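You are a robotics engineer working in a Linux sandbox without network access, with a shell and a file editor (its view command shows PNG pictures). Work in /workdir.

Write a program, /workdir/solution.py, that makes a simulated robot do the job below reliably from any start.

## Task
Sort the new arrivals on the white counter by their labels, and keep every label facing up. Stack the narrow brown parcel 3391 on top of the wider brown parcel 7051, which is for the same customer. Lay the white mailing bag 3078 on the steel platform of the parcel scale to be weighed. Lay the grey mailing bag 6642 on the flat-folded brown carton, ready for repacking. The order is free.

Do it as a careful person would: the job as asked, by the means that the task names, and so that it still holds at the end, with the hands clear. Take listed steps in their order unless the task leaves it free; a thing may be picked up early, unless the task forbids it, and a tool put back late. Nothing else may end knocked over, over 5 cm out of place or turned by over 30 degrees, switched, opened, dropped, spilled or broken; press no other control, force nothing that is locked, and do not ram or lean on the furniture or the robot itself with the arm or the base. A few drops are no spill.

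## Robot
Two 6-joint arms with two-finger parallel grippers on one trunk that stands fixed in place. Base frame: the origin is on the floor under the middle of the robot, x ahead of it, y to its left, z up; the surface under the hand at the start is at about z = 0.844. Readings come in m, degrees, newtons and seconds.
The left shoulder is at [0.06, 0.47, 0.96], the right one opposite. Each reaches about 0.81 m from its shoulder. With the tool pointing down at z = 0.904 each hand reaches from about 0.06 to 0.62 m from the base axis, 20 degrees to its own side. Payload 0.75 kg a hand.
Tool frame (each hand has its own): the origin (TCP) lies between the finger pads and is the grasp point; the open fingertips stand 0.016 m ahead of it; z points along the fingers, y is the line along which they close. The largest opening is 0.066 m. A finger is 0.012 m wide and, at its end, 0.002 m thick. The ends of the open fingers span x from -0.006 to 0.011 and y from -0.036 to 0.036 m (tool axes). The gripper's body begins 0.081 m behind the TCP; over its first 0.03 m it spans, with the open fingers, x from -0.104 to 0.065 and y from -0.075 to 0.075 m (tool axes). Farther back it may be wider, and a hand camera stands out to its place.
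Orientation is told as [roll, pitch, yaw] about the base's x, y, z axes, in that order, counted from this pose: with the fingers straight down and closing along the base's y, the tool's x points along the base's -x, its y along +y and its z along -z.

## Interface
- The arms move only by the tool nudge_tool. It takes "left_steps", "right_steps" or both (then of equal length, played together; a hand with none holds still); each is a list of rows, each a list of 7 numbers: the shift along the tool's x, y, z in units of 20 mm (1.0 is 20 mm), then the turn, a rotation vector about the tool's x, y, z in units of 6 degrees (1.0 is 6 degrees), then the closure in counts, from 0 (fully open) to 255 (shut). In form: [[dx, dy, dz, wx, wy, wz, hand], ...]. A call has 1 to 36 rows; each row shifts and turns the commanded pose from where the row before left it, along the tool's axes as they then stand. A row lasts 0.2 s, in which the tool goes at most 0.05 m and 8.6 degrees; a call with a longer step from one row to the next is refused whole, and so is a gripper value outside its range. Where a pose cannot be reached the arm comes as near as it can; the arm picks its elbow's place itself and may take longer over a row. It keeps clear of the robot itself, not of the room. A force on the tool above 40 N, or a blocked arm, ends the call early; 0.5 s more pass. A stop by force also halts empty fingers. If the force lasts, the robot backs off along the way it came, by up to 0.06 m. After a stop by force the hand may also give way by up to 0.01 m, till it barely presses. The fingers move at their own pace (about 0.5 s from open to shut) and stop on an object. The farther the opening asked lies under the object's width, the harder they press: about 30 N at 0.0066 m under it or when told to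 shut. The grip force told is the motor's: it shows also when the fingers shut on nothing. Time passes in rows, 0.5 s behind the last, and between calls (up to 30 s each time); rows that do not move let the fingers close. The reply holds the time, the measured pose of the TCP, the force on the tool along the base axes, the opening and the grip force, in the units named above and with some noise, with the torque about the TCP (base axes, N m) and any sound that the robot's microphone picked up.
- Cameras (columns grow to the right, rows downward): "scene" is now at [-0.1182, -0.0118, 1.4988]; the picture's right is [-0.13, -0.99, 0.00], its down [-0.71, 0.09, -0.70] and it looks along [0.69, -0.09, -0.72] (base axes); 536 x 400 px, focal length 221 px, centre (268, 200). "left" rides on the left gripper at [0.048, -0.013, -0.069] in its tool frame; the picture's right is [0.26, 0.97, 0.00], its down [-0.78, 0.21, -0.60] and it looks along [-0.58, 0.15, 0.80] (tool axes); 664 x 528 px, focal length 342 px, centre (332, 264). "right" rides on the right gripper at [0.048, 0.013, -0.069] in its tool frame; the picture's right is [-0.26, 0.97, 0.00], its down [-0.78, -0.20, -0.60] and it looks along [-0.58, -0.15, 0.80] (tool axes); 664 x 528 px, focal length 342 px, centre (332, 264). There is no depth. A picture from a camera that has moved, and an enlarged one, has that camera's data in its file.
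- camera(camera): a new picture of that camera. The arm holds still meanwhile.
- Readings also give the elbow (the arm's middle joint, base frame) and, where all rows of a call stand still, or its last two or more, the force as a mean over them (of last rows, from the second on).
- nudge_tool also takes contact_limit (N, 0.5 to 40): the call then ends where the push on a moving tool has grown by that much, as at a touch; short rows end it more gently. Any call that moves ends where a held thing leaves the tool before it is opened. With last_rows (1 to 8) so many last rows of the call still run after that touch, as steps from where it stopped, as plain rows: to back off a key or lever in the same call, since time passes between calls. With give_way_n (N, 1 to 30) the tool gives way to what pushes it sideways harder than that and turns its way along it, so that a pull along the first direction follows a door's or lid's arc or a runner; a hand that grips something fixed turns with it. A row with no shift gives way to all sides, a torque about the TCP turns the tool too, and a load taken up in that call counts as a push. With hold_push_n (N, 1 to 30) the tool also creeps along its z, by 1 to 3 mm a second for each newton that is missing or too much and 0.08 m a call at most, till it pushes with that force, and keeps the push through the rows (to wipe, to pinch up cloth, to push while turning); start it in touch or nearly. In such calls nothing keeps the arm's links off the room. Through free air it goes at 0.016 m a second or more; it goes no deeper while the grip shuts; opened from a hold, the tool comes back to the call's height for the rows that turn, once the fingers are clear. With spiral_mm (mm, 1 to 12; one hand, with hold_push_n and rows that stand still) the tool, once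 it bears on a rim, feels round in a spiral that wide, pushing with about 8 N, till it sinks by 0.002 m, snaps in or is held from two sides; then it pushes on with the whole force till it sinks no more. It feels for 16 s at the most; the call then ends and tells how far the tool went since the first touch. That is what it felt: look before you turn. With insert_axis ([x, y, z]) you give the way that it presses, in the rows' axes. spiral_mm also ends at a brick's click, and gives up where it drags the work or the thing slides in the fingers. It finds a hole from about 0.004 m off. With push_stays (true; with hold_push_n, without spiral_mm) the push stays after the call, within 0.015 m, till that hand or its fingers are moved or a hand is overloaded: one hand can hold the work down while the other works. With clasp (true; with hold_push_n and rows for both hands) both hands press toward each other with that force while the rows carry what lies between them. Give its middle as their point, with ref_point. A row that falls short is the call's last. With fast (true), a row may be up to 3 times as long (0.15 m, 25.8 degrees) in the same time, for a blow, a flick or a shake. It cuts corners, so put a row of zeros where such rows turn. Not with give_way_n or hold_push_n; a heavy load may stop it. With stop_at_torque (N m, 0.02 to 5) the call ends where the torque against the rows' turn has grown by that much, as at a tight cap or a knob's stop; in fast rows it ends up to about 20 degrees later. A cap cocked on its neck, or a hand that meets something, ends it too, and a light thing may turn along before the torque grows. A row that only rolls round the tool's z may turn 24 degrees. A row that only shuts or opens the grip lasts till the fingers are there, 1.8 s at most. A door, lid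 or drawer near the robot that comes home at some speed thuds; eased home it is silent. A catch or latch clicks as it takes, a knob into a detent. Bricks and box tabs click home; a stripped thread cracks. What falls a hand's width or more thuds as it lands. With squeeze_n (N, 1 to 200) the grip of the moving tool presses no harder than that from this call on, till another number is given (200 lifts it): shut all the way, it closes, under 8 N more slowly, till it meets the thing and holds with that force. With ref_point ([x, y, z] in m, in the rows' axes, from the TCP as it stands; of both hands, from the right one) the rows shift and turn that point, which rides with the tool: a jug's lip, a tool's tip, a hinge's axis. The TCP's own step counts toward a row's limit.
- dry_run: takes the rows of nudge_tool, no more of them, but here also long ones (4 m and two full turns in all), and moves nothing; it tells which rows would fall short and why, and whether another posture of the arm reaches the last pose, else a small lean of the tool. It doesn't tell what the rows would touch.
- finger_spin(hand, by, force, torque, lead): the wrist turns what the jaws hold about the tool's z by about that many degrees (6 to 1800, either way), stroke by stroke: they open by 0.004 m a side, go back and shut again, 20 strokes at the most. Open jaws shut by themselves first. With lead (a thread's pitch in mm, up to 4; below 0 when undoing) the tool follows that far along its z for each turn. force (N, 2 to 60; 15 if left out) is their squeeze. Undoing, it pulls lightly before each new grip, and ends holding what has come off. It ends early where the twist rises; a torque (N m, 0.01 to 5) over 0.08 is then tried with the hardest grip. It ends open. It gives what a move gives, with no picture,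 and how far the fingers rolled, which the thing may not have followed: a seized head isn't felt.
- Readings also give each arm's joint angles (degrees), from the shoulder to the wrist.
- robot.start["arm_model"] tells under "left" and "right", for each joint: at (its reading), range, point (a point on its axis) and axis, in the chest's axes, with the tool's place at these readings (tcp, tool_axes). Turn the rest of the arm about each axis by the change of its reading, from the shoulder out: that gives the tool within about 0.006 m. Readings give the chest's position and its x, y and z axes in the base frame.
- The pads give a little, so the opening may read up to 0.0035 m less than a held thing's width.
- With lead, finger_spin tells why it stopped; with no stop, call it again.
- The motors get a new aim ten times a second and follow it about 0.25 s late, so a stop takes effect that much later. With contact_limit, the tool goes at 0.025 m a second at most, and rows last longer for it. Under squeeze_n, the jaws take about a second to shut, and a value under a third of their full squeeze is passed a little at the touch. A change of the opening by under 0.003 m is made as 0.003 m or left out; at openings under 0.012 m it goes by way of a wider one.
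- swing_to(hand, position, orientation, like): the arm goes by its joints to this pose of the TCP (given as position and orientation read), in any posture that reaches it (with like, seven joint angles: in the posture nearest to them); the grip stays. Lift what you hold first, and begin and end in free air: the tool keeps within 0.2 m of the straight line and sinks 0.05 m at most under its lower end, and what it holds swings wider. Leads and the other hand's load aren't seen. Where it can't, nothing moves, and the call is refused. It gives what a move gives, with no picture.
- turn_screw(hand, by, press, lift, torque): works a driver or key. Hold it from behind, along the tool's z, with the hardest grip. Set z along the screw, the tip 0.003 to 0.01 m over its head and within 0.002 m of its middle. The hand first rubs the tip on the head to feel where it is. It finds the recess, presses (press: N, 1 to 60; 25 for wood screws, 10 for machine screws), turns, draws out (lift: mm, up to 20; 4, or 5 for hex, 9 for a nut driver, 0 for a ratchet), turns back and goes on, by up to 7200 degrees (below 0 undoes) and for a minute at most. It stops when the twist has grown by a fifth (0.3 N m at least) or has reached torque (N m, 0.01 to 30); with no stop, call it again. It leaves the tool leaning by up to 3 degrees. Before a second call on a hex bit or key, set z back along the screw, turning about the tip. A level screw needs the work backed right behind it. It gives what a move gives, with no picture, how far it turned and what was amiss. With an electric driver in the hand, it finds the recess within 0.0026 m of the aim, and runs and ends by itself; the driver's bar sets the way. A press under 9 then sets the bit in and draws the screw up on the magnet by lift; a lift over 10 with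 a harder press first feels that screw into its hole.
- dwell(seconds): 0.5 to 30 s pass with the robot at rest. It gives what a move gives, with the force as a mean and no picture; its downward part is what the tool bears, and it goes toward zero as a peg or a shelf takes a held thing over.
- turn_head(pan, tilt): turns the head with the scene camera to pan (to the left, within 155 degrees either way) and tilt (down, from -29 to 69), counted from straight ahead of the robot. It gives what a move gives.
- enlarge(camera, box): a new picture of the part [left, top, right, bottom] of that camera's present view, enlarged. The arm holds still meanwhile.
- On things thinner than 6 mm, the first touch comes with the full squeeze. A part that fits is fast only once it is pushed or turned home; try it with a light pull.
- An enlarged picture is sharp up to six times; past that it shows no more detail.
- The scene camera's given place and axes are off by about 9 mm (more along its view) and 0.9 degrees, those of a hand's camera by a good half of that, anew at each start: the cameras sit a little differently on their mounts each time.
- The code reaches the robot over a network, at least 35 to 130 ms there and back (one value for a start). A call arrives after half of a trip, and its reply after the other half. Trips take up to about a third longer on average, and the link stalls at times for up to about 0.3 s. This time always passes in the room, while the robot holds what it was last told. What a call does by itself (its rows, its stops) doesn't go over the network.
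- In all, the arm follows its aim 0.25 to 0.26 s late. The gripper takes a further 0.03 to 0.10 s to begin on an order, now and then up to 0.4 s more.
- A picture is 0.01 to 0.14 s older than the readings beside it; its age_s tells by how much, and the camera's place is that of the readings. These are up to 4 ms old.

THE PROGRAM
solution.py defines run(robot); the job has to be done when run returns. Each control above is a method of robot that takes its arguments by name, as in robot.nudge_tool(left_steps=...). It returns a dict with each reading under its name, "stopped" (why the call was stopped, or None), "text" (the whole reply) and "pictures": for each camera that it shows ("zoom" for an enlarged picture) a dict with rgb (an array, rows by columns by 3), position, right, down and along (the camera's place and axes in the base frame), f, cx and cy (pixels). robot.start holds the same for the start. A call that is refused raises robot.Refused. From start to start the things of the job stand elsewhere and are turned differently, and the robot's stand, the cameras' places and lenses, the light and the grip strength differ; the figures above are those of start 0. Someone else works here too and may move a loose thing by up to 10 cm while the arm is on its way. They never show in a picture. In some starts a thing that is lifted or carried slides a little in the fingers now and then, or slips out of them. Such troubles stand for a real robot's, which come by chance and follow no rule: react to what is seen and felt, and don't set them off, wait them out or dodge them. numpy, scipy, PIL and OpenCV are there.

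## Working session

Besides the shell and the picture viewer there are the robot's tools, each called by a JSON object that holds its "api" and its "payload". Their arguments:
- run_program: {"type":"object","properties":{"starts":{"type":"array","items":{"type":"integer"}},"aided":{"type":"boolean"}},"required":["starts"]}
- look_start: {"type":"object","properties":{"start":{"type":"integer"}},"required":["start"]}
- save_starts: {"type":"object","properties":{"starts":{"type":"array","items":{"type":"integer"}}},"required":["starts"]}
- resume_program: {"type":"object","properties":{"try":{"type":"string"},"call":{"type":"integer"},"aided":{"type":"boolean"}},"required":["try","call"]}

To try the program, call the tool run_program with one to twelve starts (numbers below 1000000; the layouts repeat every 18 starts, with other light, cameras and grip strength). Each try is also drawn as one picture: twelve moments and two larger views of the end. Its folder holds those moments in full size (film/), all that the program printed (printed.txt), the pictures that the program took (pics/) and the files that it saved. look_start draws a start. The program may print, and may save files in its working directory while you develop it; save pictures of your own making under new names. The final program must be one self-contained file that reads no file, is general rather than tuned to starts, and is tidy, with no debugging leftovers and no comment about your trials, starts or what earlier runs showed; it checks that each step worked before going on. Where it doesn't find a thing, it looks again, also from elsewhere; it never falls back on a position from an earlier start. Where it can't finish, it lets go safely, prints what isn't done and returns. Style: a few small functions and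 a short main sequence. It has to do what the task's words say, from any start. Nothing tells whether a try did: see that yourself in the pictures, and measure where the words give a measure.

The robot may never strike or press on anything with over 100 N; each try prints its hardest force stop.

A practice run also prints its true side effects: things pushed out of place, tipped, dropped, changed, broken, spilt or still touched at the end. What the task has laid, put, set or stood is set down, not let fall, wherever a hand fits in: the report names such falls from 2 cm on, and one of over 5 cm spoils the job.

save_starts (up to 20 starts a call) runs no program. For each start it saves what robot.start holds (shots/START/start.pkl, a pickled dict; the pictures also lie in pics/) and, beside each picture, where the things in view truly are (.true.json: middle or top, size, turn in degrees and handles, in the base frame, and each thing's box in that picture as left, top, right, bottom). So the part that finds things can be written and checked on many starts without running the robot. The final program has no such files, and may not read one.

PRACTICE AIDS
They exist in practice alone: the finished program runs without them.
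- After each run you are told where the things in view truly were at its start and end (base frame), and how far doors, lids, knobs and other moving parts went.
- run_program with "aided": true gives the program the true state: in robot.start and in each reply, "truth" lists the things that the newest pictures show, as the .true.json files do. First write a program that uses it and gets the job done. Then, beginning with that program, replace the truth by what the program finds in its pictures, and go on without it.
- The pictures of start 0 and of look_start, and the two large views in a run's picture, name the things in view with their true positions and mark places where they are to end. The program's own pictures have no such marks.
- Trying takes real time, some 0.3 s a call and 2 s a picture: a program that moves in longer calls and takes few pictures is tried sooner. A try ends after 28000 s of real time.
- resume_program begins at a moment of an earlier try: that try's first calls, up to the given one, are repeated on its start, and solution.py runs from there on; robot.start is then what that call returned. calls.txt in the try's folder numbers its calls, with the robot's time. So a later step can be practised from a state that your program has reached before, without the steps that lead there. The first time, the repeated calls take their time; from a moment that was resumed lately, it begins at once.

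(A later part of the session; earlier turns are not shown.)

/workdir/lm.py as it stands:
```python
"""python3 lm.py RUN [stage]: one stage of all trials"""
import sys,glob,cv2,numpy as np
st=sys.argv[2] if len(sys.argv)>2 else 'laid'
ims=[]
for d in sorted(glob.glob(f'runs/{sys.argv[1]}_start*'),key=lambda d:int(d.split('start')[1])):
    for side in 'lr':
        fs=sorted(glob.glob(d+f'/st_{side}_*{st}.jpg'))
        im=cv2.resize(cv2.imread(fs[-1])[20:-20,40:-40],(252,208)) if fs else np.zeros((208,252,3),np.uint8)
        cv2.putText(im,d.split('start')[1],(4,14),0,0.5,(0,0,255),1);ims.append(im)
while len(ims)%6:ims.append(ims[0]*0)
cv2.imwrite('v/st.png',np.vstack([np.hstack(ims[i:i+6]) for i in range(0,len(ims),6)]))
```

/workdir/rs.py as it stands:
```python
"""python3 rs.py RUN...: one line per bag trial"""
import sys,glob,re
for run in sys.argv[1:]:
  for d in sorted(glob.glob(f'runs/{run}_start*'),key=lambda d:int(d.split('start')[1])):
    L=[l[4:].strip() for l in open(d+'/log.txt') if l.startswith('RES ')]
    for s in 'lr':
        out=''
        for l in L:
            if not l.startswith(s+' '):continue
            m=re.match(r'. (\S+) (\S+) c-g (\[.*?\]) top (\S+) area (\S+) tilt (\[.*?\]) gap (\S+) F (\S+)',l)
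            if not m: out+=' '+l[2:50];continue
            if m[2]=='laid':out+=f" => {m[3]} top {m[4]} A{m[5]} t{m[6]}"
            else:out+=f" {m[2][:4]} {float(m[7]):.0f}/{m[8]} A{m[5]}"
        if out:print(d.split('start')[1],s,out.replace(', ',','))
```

```bash
cd /workdir && cat dev.py
```

```text
"""Sort the parcels and mailing bags on the counter, keeping their labels up."""
from collections import Counter, namedtuple
from contextlib import suppress

import cv2
import numpy as np
from scipy.optimize import differential_evolution
from scipy.spatial.transform import Rotation
def log(*a):  #D
    with open('log.txt', 'a') as f: print(*[np.round(x, 4).tolist() if isinstance(x, (np.ndarray, float)) else x for x in a], file=f)  #D

UP = np.array([0.0, 0.0, 1.0])
COUNTER = 0.844
PLATFORM = COUNTER + 0.044

# Length, width and height; the label's size, place on the top and turn.
Box = namedtuple("Box", "size label")
NARROW = Box((0.164, 0.0595, 0.074), ((0.0877, 0.0506), (0.0146, 0.0004), -2.9))
WIDE = Box((0.199, 0.139, 0.094), ((0.13, 0.075), (-0.004, 0.021), -1.5))
CARTON = Box((0.36, 0.26, 0.006), None)
STACKED = COUNTER + WIDE.size[2]
# How high a bag's label lies, before and after the bag has been pinched.
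FLAT_BAG, CREASED_BAG = 0.022, 0.05

# The middle of a thing's top, and the heading of its long side in degrees.
Place = namedtuple("Place", "point yaw")

SHOULDERS = {"left": np.array([0.06, 0.47, 0.96]), "right": np.array([0.06, -0.47, 0.96])}
FINGERS_DOWN = np.diag([-1.0, 1.0, -1.0])
UPPER_ARM, FOREARM, HAND = 0.306, 0.3, 0.2
# From shoulder to wrist. Past the easy reach the joints' friction begins to read as a large force.
EASY_REACH, FULL_REACH = 0.582, 0.594
# Outline of an open fingertip in tool axes, beginning at its inner corner.
FINGERTIP = np.array([[0.006, 0.033, 0.016], [-0.004, 0.033, 0.016], [0.0, 0.045, 0.0], [0.0108, 0.0385, -0.0027]])
# The narrow parcel is gripped this far under its top and this far short of its middle.
GRIP_DEPTH, GRIP_SHORT = 0.018, 0.022


class Setback(Exception):
    """A step did not work; the job has to be looked at afresh."""


class ForceStop(Setback):
    """A move was stopped by the force on the tool."""


# ---------------------------------------------------------------- geometry

def turned(roll, pitch, yaw):
    return Rotation.from_euler("xyz", np.stack([roll, pitch, yaw], axis=-1), degrees=True).as_matrix()


def direction(heading):
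    return turned(0, 0, heading)[:, 0]


def bearing(vector):
    return np.degrees(np.arctan2(vector[1], vector[0]))


def wrapped(angle, period=360):
    return (angle + period / 2) % period - period / 2


def apart(a, b):
    return np.hypot(*(a - b)[:2])


def lies_on(thing, support, tolerance):
    return bool(thing and support) and apart(thing.point, support.point) < tolerance


def wrist(side, point, axes):
    """The wrist's place, counted from the shoulder."""
    return point - HAND * axes[:, 2] - SHOULDERS[side]


def awkwardness(side, point, axes):
    """A cost for poses that are out of reach, or have the wrist nearly straight or fully bent."""
    arm = wrist(side, point, axes)
    span = min(np.linalg.norm(arm), FULL_REACH)
    droop = np.arccos((FOREARM ** 2 + span ** 2 - UPPER_ARM ** 2) / (2 * FOREARM * span))
    slope = np.arctan2(arm[2], np.hypot(*arm[:2])) - droop
    bend = np.degrees(np.arccos((direction(bearing(arm)) * np.cos(slope) + UP * np.sin(slope)) @ axes[:, 2]))
    stretch = 100 * (np.linalg.norm(arm) - span) + 40 * max(span - EASY_REACH, 0)
    return stretch + max(25 - bend, bend - 100, 0) / 12


# ---------------------------------------------------------------- seeing

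def disc(width):
    return cv2.getStructuringElement(cv2.MORPH_ELLIPSE, (width, width))


class View:
    """A picture with its geometry; shift corrects the camera's given place."""

    def __init__(self, picture, shift=0.0):
        self.eye = np.array(picture["position"]) + shift
        self.axes = np.array([picture["right"], picture["down"], picture["along"]])
        self.f, self.centre = picture["f"], np.array([picture["cx"], picture["cy"]])
        self.rgb = cv2.GaussianBlur(picture["rgb"].astype(np.float32), (0, 0), 0.8) + 15
        self.grey = self.rgb.mean(axis=2)
        # Warmth is 0 on white and grey, over 0.2 on card, and unknown on black things such as the arms.
        self.warmth = np.log(self.rgb[..., 0] / self.rgb[..., 2])
        self.warmth -= np.percentile(self.warmth[self.grey >= np.percentile(self.grey, 60)], 35)
        black = (self.grey < 0.38 * np.percentile(self.grey, 90)) & (self.warmth < 0.2)
        black = cv2.morphologyEx(np.uint8(black), cv2.MORPH_OPEN, disc(13))
        self.warmth[cv2.dilate(black, disc(5)) > 0] = np.nan

    def pixel(self, points):
        local = (points - self.eye) @ self.axes.T
        return self.centre + self.f * local[..., :2] / np.maximum(local[..., 2:], 1e-3)

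    def ray(self, pixel):
        return np.append((pixel - self.centre) / self.f, 1.0) @ self.axes

    def at_height(self, point, z):
        """What lies at height z on the line of sight through a point."""
        return self.eye + (point - self.eye) * (z - self.eye[2]) / (point[2] - self.eye[2])

    def read(self, layer, points):
        """The layer's values where a table of points shows; NaN out of view."""
        where = self.pixel(points).astype(np.float32)
        return cv2.remap(np.float32(layer), where, None, cv2.INTER_LINEAR, borderValue=np.nan)


def outline(size, middle=(0.0, 0.0), turn=0.0):
    """Points round a level rectangle, and the outward direction at each."""
    points, outward = [], []
    for axis, count in ((0, 4), (1, 8)):
        for sign in (-1, 1):
            for along in (np.arange(count) + 0.5) / count - 0.5:
                points.append(np.roll([sign / 2, along], axis) * size[:2])
                outward.append(np.roll([sign, 0.0], axis))
    level = turned(0, 0, turn)[:, :2].T
    return np.array(points) @ level + [*middle, 0.0], np.array(outward) @ level


def likeness(view, box, poses, gaps):
    """How well a box shows at each pose (middle of the top, roll, pitch, yaw), 1 at the most.

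    It is browner inside its silhouette than outside, and browner round its label than on it.
    """
    axes = turned(*poses[:, 3:].T).transpose(0, 2, 1)
    points, outward = (part @ axes for part in outline(box.size))
    points += poses[:, None, :3]
    side_shows = ((view.eye - points) * outward).sum(axis=2, keepdims=True) > 0
    points -= side_shows * box.size[2] * axes[:, None, 2]
    if box.label:
        rim, away = (part @ axes for part in outline(*box.label))
        points, outward = np.hstack([points, rim + poses[:, None, :3]]), np.hstack([outward, -away])
    steps = [view.read(view.warmth, points - gap * outward) - view.read(view.warmth, points + gap * outward)
             for gap in gaps]
    return np.tanh(np.nan_to_num(steps) / 0.2).mean(axis=(0, 2))


def fit(view, box, guess, spread, grain, batches=8):
    """The pose within guess +- spread at which a box shows best, and its likeness there."""
    guess, spread = np.array(guess, float), np.array(spread, float)

    def misfit(offsets, gaps=(grain, 3 * grain, 8 * grain)):
        return -likeness(view, box, guess + spread * offsets.T, gaps)

    trials = np.random.default_rng(0).uniform(-1, 1, (batches, 2000, 6))
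    rough = np.concatenate([misfit(batch.T, [8 * grain]) for batch in trials])
    best = differential_evolution(misfit, [(-1, 1)] * 6, init=np.vstack(trials)[np.argsort(rough)[:60]], seed=0,
                                  strategy="randtobest1bin", recombination=0.9, maxiter=120, tol=0.001,
                                  vectorized=True, updating="deferred", polish=False)
    return guess + spread * best.x, -best.fun


def search(view, box, top, slack, near=None):
    """The best level pose of a box with its top near a height, anywhere in reach or near a point."""
    middle, spread = ((0.54, 0.0), (0.34, 0.55)) if near is None else (near[:2], (0.13, 0.13))
    random = np.random.default_rng(0)
    poses = [*middle, top, 0, 0, 0] + random.uniform(-1, 1, (30, 2000, 6)) * [*spread, 0, 0, 0, 180]
    rough = np.concatenate([likeness(view, box, batch, [0.016]) for batch in poses])
    poses = np.vstack(poses)[np.argsort(-rough)[:200]]
    for stride in np.geomspace(1, 0.15, 12):
        trials = poses + stride * random.normal(size=(10, *poses.shape)) * [0.012, 0.012, 0, 0, 0, 9]
        trials[0] = poses
        scores = likeness(view, box, np.vstack(trials), (0.004, 0.012)).reshape(len(trials), -1)
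        poses = trials[scores.argmax(axis=0), np.arange(len(poses))]
    best = poses[scores.max(axis=0).argmax()]
    both_ways = [fit(view, box, best + [0, 0, 0, 0, 0, flip], [0.05, 0.04, slack, 0, 0, 10], 0.0015, 4)
                 for flip in (0, 180)]
    return max(both_ways, key=lambda found: found[1])


def find_box(view, box, least, bases=(COUNTER,), near=None):
    """The place of a box that stands on one of the given heights, or None."""
    place = None
    for top in np.add(bases, box.size[2]):
        pose, score = search(view, box, top, 0.006, near)
        log('find_box', box.size[0], top, pose, score)  #D
        if score > least:
            place, least = Place(view.at_height(pose[:3], top), pose[5]), score
    return place


def spots(view, mask, z):
    """The middles, at height z, of the patches in a mask."""
    _, _, stats, middles = cv2.connectedComponentsWithStats(cv2.morphologyEx(np.uint8(mask), cv2.MORPH_CLOSE, disc(7)))
    return [view.at_height(view.eye + view.ray(m), z) for m in middles[1:][stats[1:, cv2.CC_STAT_AREA] > 120]]


def find_platform(view):
    """The scale's platform, which lies behind its red switch and its blue tare key; else None."""
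    red = view.rgb[..., 0] > 1.75 * view.rgb[..., 1]
    blue = np.log(view.rgb[..., 2] / view.rgb[..., 0]) - np.log(np.median(view.rgb[..., 2] / view.rgb[..., 0])) > 0.4
    for switch in spots(view, red, PLATFORM - 0.01):
        for key in spots(view, blue, PLATFORM - 0.01):
            if abs(apart(switch, key) - 0.165) < 0.015:
                yaw = bearing(switch - key)
                log('keys', switch, key)  #D
                return Place((switch + key) / 2 + 0.145 * direction(yaw - 90) + 0.01 * UP, yaw)
    return None


def printed_patches(view, plan):
    """Masks over a plan of the counter, one for each patch of print, the largest first."""
    textured = cv2.cornerMinEigenVal(np.log(view.grey), 7) > 0.018 ** 2
    ink = view.grey < 0.78 * cv2.morphologyEx(view.grey, cv2.MORPH_CLOSE, disc(9))
    by_arm = cv2.dilate(np.uint8(np.isnan(view.warmth)), disc(11)) > 0
    printed = np.uint8(view.read(textured & (cv2.dilate(np.uint8(ink), disc(11)) > 0) & ~by_arm, plan) > 0.5)
    printed = cv2.morphologyEx(cv2.morphologyEx(printed, cv2.MORPH_CLOSE, disc(13)), cv2.MORPH_OPEN, disc(13))
    _, patches, stats, _ = cv2.connectedComponentsWithStats(printed)
    areas = stats[1:, cv2.CC_STAT_AREA]
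    return [patches == index + 1 for index in np.argsort(-areas) if areas[index] > 400]


def bag_labels(view):
    """The labels that face up on bags, largest first: the place of each, and how white the film round it is."""
    x, y = np.mgrid[0.15:0.9:0.002, -0.7:0.7:0.002]
    plan = np.dstack([x, y, np.full_like(x, COUNTER + FLAT_BAG)])
    grey, warmth = view.read(view.grey, plan), view.read(view.warmth, plan)
    labels = []
    for label in printed_patches(view, plan):
        ring = cv2.dilate(np.uint8(label), disc(27)) > cv2.dilate(np.uint8(label), disc(11))
        shade = grey / np.nanpercentile(grey[label], 85)
        film = ring & (warmth < 0.17) & (shade > 0.35)
        log('  patch', plan[label].mean(0), label.sum(), film.sum() / ring.sum(), float(np.median(shade[film])) if film.any() else 0, float(np.median(warmth[film]) - np.nanmedian(warmth[label])) if film.any() else 0)  #D
        if film.sum() > 0.7 * np.isfinite(warmth[ring]).sum() > 0.3 * ring.sum():
            middle, (length, width), yaw = cv2.minAreaRect(np.float32(plan[label][:, :2]))
            whiteness = np.median(shade[film]) + 2 * (np.median(warmth[film]) - np.nanmedian(warmth[label]))
            place = Place(np.append(middle, plan[0, 0, 2]), yaw + 90 * (width > length))
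            if not any(lies_on(place, other, 0.12) for other, _ in labels):
                labels.append((place, whiteness))
    return labels


def find_bags(view):
    labels = sorted(bag_labels(view)[:2], key=lambda label: label[1])
    if len(labels) == 2:
        return {"grey": labels[0][0], "white": labels[1][0]}
    return {"white" if whiteness > 0.85 else "grey": place for place, whiteness in labels}


def find_bag_near(view, bag):
    places = [Place(view.at_height(label.point, bag.point[2]), bag.yaw) for label, _ in bag_labels(view)]
    return next((place for place in places if lies_on(place, bag, 0.14)), None)


def find_things(view, creased):
    """All things of the job; `creased` holds the heading of each bag that has been pinched."""
    platform, bags = find_platform(view), find_bags(view)
    for colour in bags.keys() & creased.keys():
        low, high = (Place(view.at_height(bags[colour].point, z + CREASED_BAG), creased[colour])
                     for z in (COUNTER, PLATFORM))
        bags[colour] = high if lies_on(high, platform, 0.12) else low
    narrow = find_box(view, NARROW, 0.5, (COUNTER, STACKED))
    on_top = narrow and narrow.point[2] > STACKED
    return {"narrow": narrow, "wide": find_box(view, WIDE, 0.3, near=narrow.point if on_top else None),
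            "carton": find_box(view, CARTON, 0.5), "platform": platform, "white": None, "grey": None, **bags}


def stitch(tiles, f=900.0, size=(1600, 780)):
    """Join enlarged parts of one camera's view into one sharp picture."""
    cx, cy = size[0] / 2, size[1] / 2
    rgb = np.zeros((size[1], size[0], 3), np.uint8)
    for tile in tiles:
        k = f / tile["f"]
        warp = np.array([[k, 0, cx - k * tile["cx"]], [0, k, cy - k * tile["cy"]]])
        cv2.warpAffine(tile["rgb"], warp, size, dst=rgb, borderMode=cv2.BORDER_TRANSPARENT)
    return dict(tiles[0], rgb=rgb, f=f, cx=cx, cy=cy)


def fingertip_error(view, brightest, point, axes):
    """How far a hand's camera sees the open fingertips from where they are, in the base frame."""
    grey = np.float32(np.clip(brightest, 70, 140))
    rays = []
    for sign in (-1, 1):
        corners = view.pixel(point + (FINGERTIP * [1, sign, 1]) @ axes.T)
        wedge = np.full((41, 41), 255, np.uint8)
        cv2.fillConvexPoly(wedge, cv2.convexHull(np.int32(16 * (corners - corners[0] + 20))), 0, cv2.LINE_AA, 4)
        left, top = np.int32(corners[0]) - 90
        match = cv2.matchTemplate(grey[top:top + 180, left:left + 180], np.float32(wedge), cv2.TM_CCOEFF)
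        rays.append(view.ray(np.add(cv2.minMaxLoc(match)[3], (left + 20, top + 20))))
    depths = np.linalg.lstsq(np.column_stack([-rays[0], rays[1]]), 2 * FINGERTIP[0, 1] * axes[:, 1], rcond=None)[0]
    return view.eye + depths @ rays / 2 - point - axes @ (FINGERTIP[0] * [1, 0, 1])


class Head:
    """The scene camera."""

    def __init__(self, robot):
        self.robot, self.shift, self.plain = robot, np.zeros(3), None

    def turn(self, pan, tilt):
        self.robot.turn_head(pan=pan, tilt=tilt)
< truncated lines 313-369 >
...de, point, axes)
        excess = np.hypot(*arm[:2]) - np.sqrt(self.reach ** 2 - arm[2] ** 2)
        return point - max(excess, 0.0) * direction(bearing(arm))

    def glide(self, point, axes, step):
        """Command a straight move, bent where it would leave the arm's reach."""
        turn = Rotation.from_matrix(self.aim_axes.T @ axes).as_rotvec()
        count = 1 + int(max(np.linalg.norm(point - self.aim) / step, np.degrees(np.linalg.norm(turn)) / 5.5))
        rows = []
        for goal in np.linspace(self.aim, point, count + 1)[1:]:
            ahead = self.aim_axes @ Rotation.from_rotvec(turn / count).as_matrix()
            goal = self.reachable(goal, ahead)
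            rows.append([*((goal - self.aim) @ self.aim_axes / 0.02), *(np.degrees(turn) / count / 6)])
            self.aim, self.aim_axes = goal, ahead
        self.play(rows)

    def move(self, point, axes=None, step=0.028):
        """Glide; where the arm is stopped nearly straight, go on once more with the elbow bent further."""
        axes = self.aim_axes if axes is None else axes
        try:
            self.glide(point, axes, step)
        except ForceStop:
            if np.linalg.norm(wrist(self.side, self.point, self.axes)) < self.reach - 0.02:
                raise
            self.reach -= 0.01
            self.glide(point, axes, step)

    def trim(self, point, axes, tolerance, tries=4):
        """Take out what sag and friction leave between the measured pose and the wanted one."""
        for _ in range(tries):
            error = self.reachable(point, axes) - self.point
            if np.linalg.norm(error) < tolerance:
                break
            self.move(self.aim + 0.8 * error, axes, 0.015)

    def go(self, point, axes=None, tolerance=0.006):
        self.move(point, axes)
        self.trim(point, self.aim_axes, tolerance)

    def shut(self):
        self.closure, self.taken_at = 255, (self.point, self.aim_axes)
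        self.play([np.zeros(6)] * 3, squeeze_n=20)

    def open(self):
        self.closure, self.taken_at = 0, None
        self.play([np.zeros(6)] * 3)

    def touch_down(self, lowest, press):
        """Sink in small steps, down to a height at most; tells whether something held the hand up before.

        That shows in that the hand followed less than half of the last `press` metres.
        """
        heights, span = [self.point[2]], round(press / 0.004)
        while self.point[2] > lowest:
            try:
                self.glide(self.aim - 0.004 * UP, self.aim_axes, 0.01)
            except ForceStop:
                return True
            heights.append(self.point[2])
            lagging = self.point[2] - self.aim[2] > 0.008
            if lagging and len(heights) > span and heights[-1 - span] - heights[-1] < press / 2:
                return True
        return False

    def let_go(self):
        """Put back whatever the hand still holds, open it and lift it clear."""
        with suppress(Setback):
            if self.taken_at:
                point, axes = self.taken_at
                self.go(np.array([*point[:2], self.point[2]]), axes)
                self.move(point + 0.01 * UP, step=0.01)
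                self.touch_down(point[2] - 0.02, 0.008)
        with suppress(Setback):
            self.open()
            self.move(np.array([*self.aim[:2], max(self.aim[2], 1.07)]), step=0.015)

    def park(self):
        self.reach = EASY_REACH
        self.move(np.array([0.27, SHOULDERS[self.side][1], 1.12]), FINGERS_DOWN)

    def look(self):
        """The view of the hand's camera, placed by where the open fingertips show in it."""
        picture = self.robot.camera(camera=self.side)["pictures"][self.side]
        self.brightest = np.maximum(self.brightest, picture["rgb"].max(axis=2))
        error = fingertip_error(View(picture), self.brightest, self.point, self.axes)
        log('look', self.axes.T @ error * 1000)  #D
        return View(picture, -error)


# ---------------------------------------------------------------- the parcel

def leaning(heading, lean):
    """Tool axes with the fingers closing across a heading and leaning toward it."""
    return turned(0, -lean, heading) @ FINGERS_DOWN


def grip_point(top, heading):
    return top - GRIP_DEPTH * UP - GRIP_SHORT * direction(heading)


def stacking_pose(side, lean, wide):
    """Cost and heading of the best way to hold the narrow parcel over the wide one."""
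    ways = []
    for heading in bearing(wide.point - SHOULDERS[side]) + np.arange(-60, 61, 4):
        over = grip_point(wide.point + (NARROW.size[2] + 0.03) * UP, heading)
        askew = abs(wrapped(heading - wide.yaw, 180))
        ways.append((awkwardness(side, over, leaning(heading, lean)) + askew / 120, heading))
    return min(ways)


def plan_stacking(narrow, wide):
    """The arm, heading and lean that suit both the picking and the stacking."""
    plans = []
    for side, shoulder in SHOULDERS.items():
        for lean in range(20, 51, 5):
            stacking = stacking_pose(side, lean, wide)[0]
            for heading in (narrow.yaw, narrow.yaw + 180):
                twist = abs(wrapped(heading - bearing(narrow.point - shoulder)))
                picking = awkwardness(side, grip_point(narrow.point, heading) + 0.05 * UP, leaning(heading, lean))
                plans.append((stacking + 2 * picking + abs(lean - 30) / 40 + (twist / 100) ** 4, side, heading, lean))
    log('plan', min(plans))  #D
    return min(plans)[1:]


def line_up(arm, narrow, heading, lean):
    """Steer the open fingers astride the parcel by the hand's camera; gives its place by this arm's readings.

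    Each correction ends in the same straight descent, so that friction bears the same way as on the way in.
    """
    pose = np.array([*narrow.point, 0, 0, narrow.yaw])
    facing = wrapped(heading - narrow.yaw)
    axes = leaning(heading, lean)
    aim = grip_point(narrow.point, heading) + 0.09 * UP - 0.02 * direction(heading)
    arm.move(aim + 0.08 * UP, axes)
    arm.look()
    for attempt in range(8):
        arm.move(aim + 0.035 * UP, axes)
        arm.move(aim, step=0.012)
        spread, grain = ([0.04, 0.04, 0.02, 9, 9, 10], 0.0006) if attempt < 2 else ([0.015] * 3 + [5] * 3, 0.0004)
        pose, score = fit(arm.look(), NARROW, pose, spread, grain)
        if score < 0.3:
            raise Setback("the narrow parcel is not under the hand")
        level = turned(0, 0, pose[5] + facing)
        tips = arm.point + FINGERTIP[0, 2] * arm.axes[:, 2]
        offset = (tips - pose[:3]) @ turned(*pose[3:]) @ turned(0, 0, facing)
        error = [-GRIP_SHORT + FINGERTIP[0, 2] * np.sin(np.radians(lean)), 0, 0.01 if attempt else 0.022] - offset
        log('servo', pose, score, 'error', error * 1000)  #D
        if attempt > 1 and abs(error[0]) < 0.006 and abs(error[1]) < 0.0003 * (attempt + 1) and error[2] > -0.008:
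            return Place(tips - level @ offset, pose[5] + facing)
        if attempt < 2:
            axes = turned(*np.clip(pose[3:5], -5, 5), pose[5]) @ leaning(facing, lean)
        aim = arm.aim + level @ error
    raise Setback("the fingers would not line up with the narrow parcel")


def pick_parcel(arm, parcel):
    if arm.touch_down(parcel.point[2] - GRIP_DEPTH + 0.002, 0.012):
        raise Setback("a finger landed on the narrow parcel")
    arm.shut()
    if not 0.05 < arm.gap < 0.064:
        raise Setback("the fingers did not shut on the narrow parcel")


def stack_parcel(arms, head, narrow, wide):
    side, heading, lean = plan_stacking(narrow, wide)
    arm = arms[side]
    parcel = line_up(arm, narrow, heading, lean)
    # The same parcel as the head sees it tells how far the head's camera is off.
    seen = find_box(head.glance(parcel.point), NARROW, 0.45, [narrow.point[2] - NARROW.size[2]], parcel.point)
    log('narrow by hand', parcel.point, 'survey', narrow.point, 'glance', *(seen or [None]))  #D
    if lies_on(narrow, seen, 0.015):
        seen = narrow
    if lies_on(parcel, seen or narrow, 0.04):
        head_error = (parcel.point - (seen or narrow).point) * [1, 1, 0]
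        head.shift, wide = head.shift + head_error, Place(wide.point + head_error, wide.yaw)
    pick_parcel(arm, parcel)
    # Where the TCP is and how the tool stands, told from the middle of the parcel's top.
    offset = (arm.point - parcel.point) @ turned(0, 0, parcel.yaw)
    hold = turned(0, 0, -parcel.yaw) @ arm.aim_axes
    height = arm.point[2] + STACKED + NARROW.size[2] - narrow.point[2]
    arm.move(arm.aim + 0.04 * UP, step=0.01)
    arm.go(np.array([*arm.point[:2], height + 0.035]))
    arm.reach = FULL_REACH
    for _ in range(3):
        yaw = turned(0, 0, stacking_pose(side, lean, wide)[1])
        goal = np.array([*(wide.point + yaw @ offset)[:2], height])
        arm.move(goal + (0.03 + arm.aim[2] - arm.point[2]) * UP, yaw @ hold, 0.02)
        arm.trim(goal + 0.03 * UP, yaw @ hold, 0.005)
        seen = find_box(head.glance(wide.point), WIDE, 0.25, near=wide.point)
        log('wide', wide.point, 'glance', *(seen or [None]))  #D
        if not seen or lies_on(wide, seen, 0.015):
            break
        wide = seen
    if apart(arm.point, goal) > 0.035:
        raise Setback("the wide parcel is out of reach")
    arm.move(goal + 0.014 * UP, step=0.008)
    if not arm.touch_down(height - 0.025, 0.008):
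        raise Setback("the narrow parcel met nothing to stand on")
    arm.open()
    arm.move(arm.aim + 0.07 * UP - 0.02 * yaw[:, 0], step=0.012)


# ---------------------------------------------------------------- the bags

def pinching_axes(side, point, along):
    """Tool axes that close across a bag's long side, leaning and turned no more than the reach demands."""
    ways = [(awkwardness(side, point + 0.03 * UP, leaning(along + askew, lean)) + lean / 60 + abs(askew) / 20,
             along + askew, lean) for askew in range(-90, 91, 10) for lean in range(0, 46, 3)]
    log('pinch', along, min(ways))  #D
    return leaning(*min(ways)[1:])


def pinch_bag(arm, head, bag, outset):
    """Pinch up a fold of the bag, `outset` from its middle toward the shoulder; gives its place and the way back."""
    for _ in range(3):
        outward = bearing(bag.point - SHOULDERS[arm.side])
        inward = direction(outward + wrapped(bag.yaw - outward, 180))
        axes = pinching_axes(arm.side, bag.point - outset * inward, bearing(inward))
        point = bag.point - outset * inward - FINGERTIP[0, 2] * axes[:, 2] * [1, 1, 0]
        arm.move(point + 0.12 * UP, axes)
        arm.move(point + 0.05 * UP, step=0.015)
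        seen = find_bag_near(head.glance(bag.point), bag)
        log('bag', bag.point, 'glance', *(seen or [None]))  #D
        if not seen or lies_on(bag, seen, 0.035):
            break
        bag = seen
    floor = PLATFORM if bag.point[2] > PLATFORM + FLAT_BAG else COUNTER
    arm.move(np.array([*point[:2], floor + 0.025]), step=0.01)
    arm.touch_down(floor - 0.01, 0.012)
    arm.shut()
    return bag, inward


def lay_bag(arm, head, bag, target, find_target, outset):
    """Carry a bag clear of all edges, and lower it in an arc that draws its hanging end out flat."""
    bag, inward = pinch_bag(arm, head, bag, outset)
    pinch, axes, sweep = arm.aim, arm.aim_axes, 0.8 * outset * inward
    arm.move(pinch + 0.055 * UP + 0.2 * sweep, step=0.012)
    arm.move(np.array([*(pinch + sweep)[:2], target.point[2] + 0.21]), turned(0, -25, 0) @ axes, 0.015)
    if arm.gap < 0.0004 and lies_on(bag, find_bag_near(head.glance(bag.point), bag), 0.04):
        arm.open()
        raise Setback("the fingers missed the bag")
    for _ in range(3):
        goal = target.point + (pinch - bag.point) * [1, 1, 0] + 0.008 * inward
        arm.move(goal + 0.185 * UP + sweep, axes, 0.02)
        seen = find_target(head.glance(target.point - [0.04, 0, 0]))
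        log('target', target.point, 'glance', *(seen or [None]))  #D
        if not seen or lies_on(target, seen, 0.015):
            break
        target = seen
    for height in (0.13, 0.1, 0.065, 0.03):
        arm.move(goal + height * UP + (height / 0.13) ** 2 * sweep, step=0.012)
    arm.touch_down(goal[2] - 0.01, 0.008)
    arm.open()
    arm.move(arm.aim + 0.12 * UP)


# ---------------------------------------------------------------- the job

# Each thing, what it belongs on, and how far from that one's middle it may lie.
JOBS = {"narrow": ("wide", 0.035), "white": ("platform", 0.06), "grey": ("carton", 0.08)}
WORDS = {"narrow": "parcel 3391 is not stacked on parcel 7051", "white": "bag 3078 is not on the scale",
         "grey": "bag 6642 is not on the folded carton"}


def views(arms, head):
    """Views of the counter: ahead, with the head turned, and from each hand."""
    for pan, tilt in ((0, 47), (20, 44), (-20, 44)):
        head.turn(pan, tilt)
        yield head.panorama()
    for arm in arms.values():
        arm.move(np.array([0.36, 0.45 * SHOULDERS[arm.side][1], 1.2]), FINGERS_DOWN)
        view = arm.look()
        arm.park()
        yield view


def survey(arms, head, creased):
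    """Where the things are, with the arms out of the way; None for those that show in no view."""
    for arm in arms.values():
        arm.park()
    things = {}
    for view in views(arms, head):
        things = {name: things.get(name) or place for name, place in find_things(view, creased).items()}
        if all(things.values()):
            break
    for k, v in things.items(): log('THING', k, *(v or [None]))  #D
    return things


def attempt(arms, head, name, thing, support, earlier):
    def find_support(view):
        return find_platform(view) if name == "white" else find_box(view, CARTON, 0.3, near=support.point)

    if name == "narrow":
        stack_parcel(arms, head, thing, support)
    else:
        arm = arms["left" if thing.point[1] + support.point[1] > 0 else "right"]
        lay_bag(arm, head, thing, support, find_support, 0.05 if earlier < 2 else 0.02)


def run(robot):
    arms = {side: Arm(robot, side) for side in SHOULDERS}
    head, attempts, creased, undone = Head(robot), Counter(), {}, list(JOBS)
    for _ in range(16):
        try:
            things = survey(arms, head, creased)
            undone = [name for name, (support, slack) in JOBS.items()
                      if not lies_on(things[name], things[support], slack)]
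            doable = [name for name in undone if things[name] and things[JOBS[name][0]] and attempts[name] < 5]
            if not doable:
                break
            name = doable[0]
            attempts[name] += 1
            creased.setdefault(name, things[name].yaw)
            attempt(arms, head, name, things[name], things[JOBS[name][0]], attempts[name] - 1)
        except (Setback, robot.Refused) as why:
            print(f"Looking again: {why}")
            log('SETBACK', why)  #D
            for arm in arms.values():
                arm.let_go()
    print("Not done: " + "; ".join(WORDS[name] for name in undone) if undone else "All sorted.")
```

```bash
cd /workdir && cat hx.py q3.py && python3 rs.py 032 && python3 lm.py 032
```

```text
# ================= probe harness
import os
X=np.array([1.,0,0]);Y=np.array([0,1.,0])
def thing(r,name):return [o for o in r['truth'] if o['name']==name]
def zoom(robot,p,w=100):
    c=robot.hv;d=np.array(p)-c['position'];z=d@c['along']
    u=c['cx']+c['f']*(d@c['right'])/z;v=c['cy']+c['f']*(d@c['down'])/z
    return robot.enlarge(camera='scene',box=[int(u-w/2),int(v-w*.373),int(u+w/2),int(v+w*.373)])
def res(arm,g,name,at=None,w=100):
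    at=g if at is None else at
    r=zoom(arm.robot,at,w)
    import PIL.Image
    arm.robot.n+=1
    PIL.Image.fromarray(r['pictures']['zoom']['rgb']).resize((332,248)).save(f'st_{arm.side[0]}_{arm.robot.n:02d}_{name.split()[-1]}.jpg')
    bags=thing(r,'mailing bag')
    if not bags: log('RES',arm.side[0],name,'unseen');return
    o=min(bags,key=lambda o:np.linalg.norm(np.array(o['centre'])-at))
    c=np.array(o['corners']);n=np.cross(c[2]-c[0],c[3]-c[1])/2
    a0=0.0349 if arm.side=='left' else 0.0402
    log('RES',arm.side[0],name,'c-g',np.round((np.array(o['centre'])-g)*1000).astype(int),'top',round((o['top_z']-g[2])*1000),'area',round(n[2]/a0*100),'tilt',np.round(np.degrees(np.arctan2(n[:2],n[2]))).astype(int),'gap',round(arm.gap*1000,1),'F',round(arm.force))
    log('COR',np.round((c-g)*1000).astype(int),'tcp',np.round((arm.point-g)*1000).astype(int))
_note=Arm.note
def note(self,reply):
    _note(self,reply);self.force=reply[f'{self.side}_gripper_force']
Arm.note=note
class R:
    def __init__(s,r):s.r=r;s.n=0
    def __getattr__(s,k):return getattr(s.r,k)
def setup(robot):
    robot=R(robot)
    arms={s:Arm(robot,s) for s in SHOULDERS}
    for a in arms.values():a.park()
    robot.turn_head(pan=0,tilt=47);r=robot.camera(camera='scene');robot.hv=r['pictures']['scene']
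    b=sorted(thing(r,'mailing bag'),key=lambda o:o['centre'][1])
    def place(o):
        c=np.array(o['corners']);e=max((c[1]-c[0]+c[2]-c[3],c[2]-c[1]+c[3]-c[0]),key=np.linalg.norm)
        return Place(np.array([*o['centre'][:2],COUNTER+FLAT_BAG]),bearing(e))
    ca=np.array(thing(r,'flat-folded carton')[0]['centre'])+UP*0.003;pl=np.array(thing(r,'scale platform')[0]['top'])
    log('CWD',os.getcwd())
    return round(ca[0]*1000),((arms['left'],place(b[1]),pl),(arms['right'],place(b[0]),ca))
def run(robot):
    k,jobs=setup(robot)
    for arm,bag,g in jobs:
        try: trial(arm,bag,g,k)
        except Setback as w:
            log('RES',arm.side[0],'FAIL',str(w)[:60]);arm.let_go();arm.park()
def carry(arm,bag,g,name,dx=-0.04,outset=0.0,high=0.06,rel=0.04,sq=20,tilt=0,over=0.0,back=0.0,land=0):
    outward = bearing(bag.point - SHOULDERS[arm.side])
    inward = direction(outward + wrapped(bag.yaw - outward, 180))
    across = np.cross(UP,inward);across*=np.sign(across[0])
    p=bag.point - outset * inward + dx*across
    axes = pinching_axes(arm.side, p-0.02*UP, bearing(inward))
    point = p - FINGERTIP[0, 2] * axes[:, 2] * [1, 1, 0]
    arm.move(point + 0.12 * UP, axes);arm.move(point + 0.05 * UP, step=0.015)
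    arm.move(np.array([*point[:2], COUNTER + 0.025]), step=0.01)
    arm.touch_down(COUNTER - 0.01, 0.012)
    b0=np.array([*bag.point[:2],COUNTER])
    arm.closure, arm.taken_at = 255, (arm.point, arm.aim_axes)
    arm.play([np.zeros(6)] * 3, squeeze_n=sq)
    res(arm,b0,name+' shut')
    pinch, axes = arm.aim, arm.aim_axes
    T=turned(0,-tilt,0)@axes
    arm.move(np.array([*pinch[:2], g[2] + high+0.02]), T, 0.012)
    goal = g + (pinch - bag.point) * [1, 1, 0]
    L=turned(0,-land,0)@axes
    arm.move(goal + high * UP+back*X, L, 0.018);res(arm,g,name+' over',g+0.07*UP,130)
    arm.move(goal + 0.1 * UP+back*X, L, 0.012)
    arm.move(goal + rel * UP-over*X, L, 0.01)
    res(arm,g,name+' down',w=120)
    arm.open()
    arm.move(arm.aim + 0.12 * UP);arm.park();res(arm,g,name+' laid',w=120)
V={19:dict(high=0.14),20:dict(high=0.14,back=-0.035,land=-12,over=-0.005)}
def trial(arm,bag,g,k):
    v=int(os.getcwd().split('start')[1])//1000
    carry(arm,bag,g,'V%d'%v,**V[v])
19007 l  shut 14/18 A79 over 11/20 A73 down 11/19 A77 => [-7,2,20] top 52 A86 t[-12,1]
19007 r  shut 14/16 A72 over 12/23 A53 down 12/23 A58 => [4,2,31] top 79 A59 t[-19,-10]
19010 l  shut 14/15 A74 over 13/17 A66 down 13/16 A69 => [-1,3,19] top 70 A80 t[-19,-5]
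19010 r  shut 16/15 A76 over 12/18 A53 down 11/16 A62 => [-2,3,24] top 58 A65 t[-9,-9]
19011 l  shut 13/19 A68 over 13/20 A64 down 13/19 A73 => [-13,11,21] top 62 A73 t[-13,9]
19011 r  shut 2/20 A68 over 2/20 A44 down 1/19 A53 => [-25,-1,28] top 68 A58 t[-14,-5]
19013 l  shut 14/17 A70 over 13/18 A75 down 13/18 A75 => [-5,2,17] top 53 A84 t[-11,-2]
19013 r  shut 16/18 A78 over 15/18 A62 down 13/17 A56 => [-23,7,27] top 66 A61 t[-7,-4]
19014 l  shut 13/21 A57 over 13/20 A56 down 13/19 A57 => [-8,2,27] top 97 A62 t[-26,-10]
19014 r  shut 15/17 A64 over 13/18 A53 down 13/18 A63 => [4,2,30] top 77 A65 t[-23,4]
19017 l  shut 11/17 A77 over 10/19 A66 down 10/20 A77 => [-10,4,22] top 49 A80 t[-14,0]
19017 r  shut 14/16 A64 over 1/18 A48 down 0/32 A48 => [-6,-4,33] top 80 A52 t[-22,-7]
20000 l  shut 13/20 A73 over 2/20 A67 down 2/19 A81 => [-19,1,19] top 50 A83 t[-10,7]
20000 r  shut 15/19 A72 over 11/19 A61 down 11/17 A74 => [-12,-5,23] top 57 A76 t[-8,2]
20001 l  shut 13/17 A75 over 12/17 A70 down 12/19 A74 => [-15,4,18] top 59 A80 t[-13,9]
20001 r  shut 17/19 A77 over 16/19 A73 down 16/19 A71 => [-18,1,20] top 52 A77 t[-9,-5]
20003 l  shut 15/16 A83 over 14/17 A71 down 14/16 A79 => [-12,19,16] top 46 A91 t[-9,2]
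20003 r  shut 15/16 A74 over 13/17 A49 down 13/17 A62 => [-30,5,23] top 65 A63 t[-5,-2]
20004 l  shut 14/14 A54 over 12/15 A44 down 12/15 A53 => [-7,-3,27] top 66 A54 t[-19,1]
20004 r  shut 24/16 A74 over 2/18 A58 down 2/17 A70 => [-27,7,27] top 74 A70 t[-18,-7]
20007 l  shut 13/18 A72 over 12/17 A68 down 12/18 A73 => [0,-3,22] top 49 A75 t[-16,3]
20007 r  shut 13/17 A51 over 12/22 A52 down 12/21 A54 => [-31,-4,29] top 67 A59 t[-2,1]
20015 l  shut 10/19 A78 over 10/22 A57 down 10/22 A74 => [-18,-3,20] top 51 A79 t[-3,1]
20015 r  shut 16/17 A71 over 14/18 A68 down 13/18 A64 => [0,8,25] top 67 A78 t[-20,-2]
```

```bash
cd /workdir && sed -n 308,375p dev.py
```

```text
        self.robot, self.shift, self.plain = robot, np.zeros(3), None

    def turn(self, pan, tilt):
        self.robot.turn_head(pan=pan, tilt=tilt)
        self.plain = View(self.robot.camera(camera="scene")["pictures"]["scene"])

    def tile(self, pixel):
        half = self.plain.f * np.array([0.28, 0.209])
        pixel = np.clip(pixel, half, 2 * self.plain.centre - half)
        box = [int(edge) for edge in (*(pixel - half), *(pixel + half))]
        return self.robot.enlarge(camera="scene", box=box)["pictures"]["zoom"]

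    def glance(self, point):
        log('glance', self.shift)  #D
        return View(self.tile(self.plain.pixel(point - self.shift)), self.shift)

    def panorama(self):
        """A sharp view of the counter, with the camera's distance corrected by the carton's known size."""
        picture = stitch([self.tile(self.plain.centre + self.plain.f * np.array([u, v]))
                          for v in (-0.2, 0.2) for u in (-0.53, 0, 0.53)])
        top = COUNTER + CARTON.size[2]
        pose, score = search(View(picture, self.shift), CARTON, top, 0.04)
        if score > 0.6:
            self.shift = self.shift + self.plain.axes[2] * (top - pose[2]) / self.plain.axes[2, 2]
        log('panorama', pose, score, self.shift)  #D
        return View(picture, self.shift)


# ---------------------------------------------------------------- moving

class Arm:
    """One arm: aim and aim_axes are its commanded pose, point and axes the measured one."""

    def __init__(self, robot, side):
        self.robot, self.side, self.reach = robot, side, EASY_REACH
        self.closure, self.taken_at = 0, None
        self.note(robot.start)
        self.aim, self.aim_axes = self.point, self.axes
        self.brightest = robot.start["pictures"][side]["rgb"].max(axis=2)

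    def note(self, reply):
        self.point = np.array(reply[f"{self.side}_position"])
        self.axes = turned(*reply[f"{self.side}_orientation"]) @ FINGERS_DOWN
        self.gap = reply[f"{self.side}_finger_gap"]

    def play(self, rows, **options):
        for first in range(0, len(rows), 36):
            steps = [[*map(float, row), self.closure] for row in rows[first:first + 36]]
            reply = self.robot.nudge_tool(**{f"{self.side}_steps": steps}, **options)
            self.note(reply)
            log(' ', self.side[0], reply['time_s'], 'aim', self.aim, 'err', np.round((self.point - self.aim) * 1000, 1), np.round(Rotation.from_matrix(self.axes @ self.aim_axes.T).as_rotvec(degrees=True), 1), 'F', reply[self.side + '_force'], 'gap', self.gap, reply[self.side + '_gripper_force'], 'q', [round(q) for q in reply[self.side + '_joint angles']], reply['stopped'] or '', [(k, v) for k, v in reply.items() if 'reach' in k or 'sound' in k or 'micro' in k or 'hear' in k] or '')  #D
            if reply["stopped"] or any("out of reach" in key for key in reply):
                self.aim, self.aim_axes = self.point, self.axes
            if reply["stopped"]:
                if "left the tool" in reply["stopped"]:
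                    self.taken_at = None
                raise (ForceStop if "force" in reply["stopped"] else Setback)(reply["stopped"])

    def reachable(self, point, axes):
        """The point, drawn level toward the shoulder as far as the arm's reach demands."""
        arm = wrist(self.side, point, axes)
        excess = np.hypot(*arm[:2]) - np.sqrt(self.reach ** 2 - arm[2] ** 2)
        return point - max(excess, 0.0) * direction(bearing(arm))

    def glide(self, point, axes, step):
        """Command a straight move, bent where it would leave the arm's reach."""
        turn = Rotation.from_matrix(self.aim_axes.T @ axes).as_rotvec()
        count = 1 + int(max(np.linalg.norm(point - self.aim) / step, np.degrees(np.linalg.norm(turn)) / 5.5))
```

View /workdir/v/st.png

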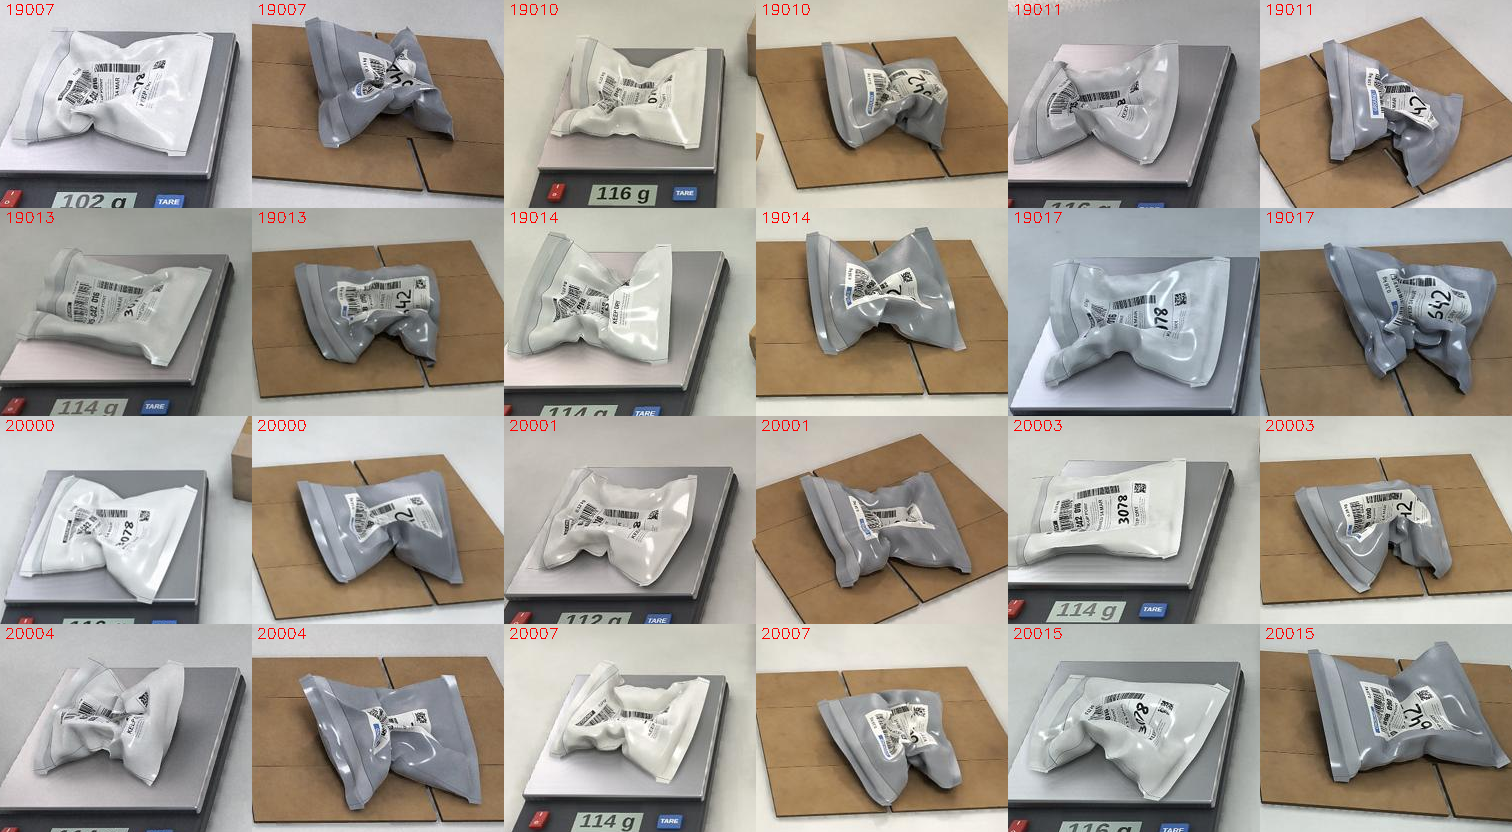

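```bash
cd /workdir && ls && cat sum.py | head -60 && ls runs | tail -80 | tr '\n' ' ' && ls runs/025_start*/ | head -30
```

```text
dev.py
dev_022.py
dev_old.py
fin.py
fq.py
holds.sh
hx.py
lib.py
lm.py
mk.sh
mont.py
nums.py
p1.py
p10.py
p11.py
p12.py
p13.py
p14.py
p2.py
p3.py
p3b.py
p4.py
p5.py
p6.py
p7.py
p8.py
p9.py
pics
plans.py
ps.py
px.py
q1.py
q2.py
q3.py
rs.py
runs
shots
show.sh
solution.py
start0
stm.py
sum.py
t1.py
t2.py
t3.py
t4.py
t5.py
t6.py
tv.py
v
vis0.py
vision.py
wz.py
import sys,glob,re
r=sys.argv[1]
for d in sorted(glob.glob(f'runs/{r}_start*'),key=lambda d:int(d.split('start')[1])):
    L=open(d+'/log.txt').read().splitlines()
    print(d[5:],'|',' / '.join(l[:90] for l in open(d+'/printed.txt').read().splitlines()[:8]),'| servo',sum(l.startswith('servo') for l in L),'pano',sum(l.startswith('panorama') for l in L),'pinch',sum(l.startswith('pinch') for l in L),'maxF',max(sum(float(x)**2 for x in re.search(r'F \[(.*?)\]',l).group(1).split(','))**.5 for l in L if ' F [' in l).__round__())
025_start14 025_start16 025_start4 025_start5 025_start6 025_start8 026_start1 026_start12 026_start13 026_start16 026_start7 026_start9 027_start1009 027_start1012 027_start1017 027_start2002 027_start2007 027_start2017 027_start3007 027_start3010 027_start3015 027_start4000 027_start4005 027_start4015 028_start5006 028_start5010 028_start5017 028_start6000 028_start6007 028_start6014 028_start7004 028_start7008 028_start7015 028_start8005 028_start8012 028_start8016 029_start10003 029_start10010 029_start10014 029_start11000 029_start11004 029_start11011 029_start12001 029_start12008 029_start12012 029_start9002 029_start9006 029_start9013 030_start13009 030_start13015 030_start14005 030_start14017 030_start15007 030_start15013 030_start16003 030_start16015 031_start17009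 031_start17012 031_start17013 031_start17014 031_start17015 031_start17016 031_start18002 031_start18003 031_start18004 031_start18005 031_start18006 031_start18017 032_start19007 032_start19010 032_start19011 032_start19013 032_start19014 032_start19017 032_start20000 032_start20001 032_start20003 032_start20004 032_start20007 032_start20015 runs/025_start10/:
calls.txt
film
film.png
log.txt
pics
printed.txt
solution.py

runs/025_start11/:
calls.txt
film
film.png
log.txt
pics
printed.txt
solution.py

runs/025_start12/:
calls.txt
film
film.png
log.txt
pics
printed.txt
solution.py

runs/025_start13/:
calls.txt
film
```

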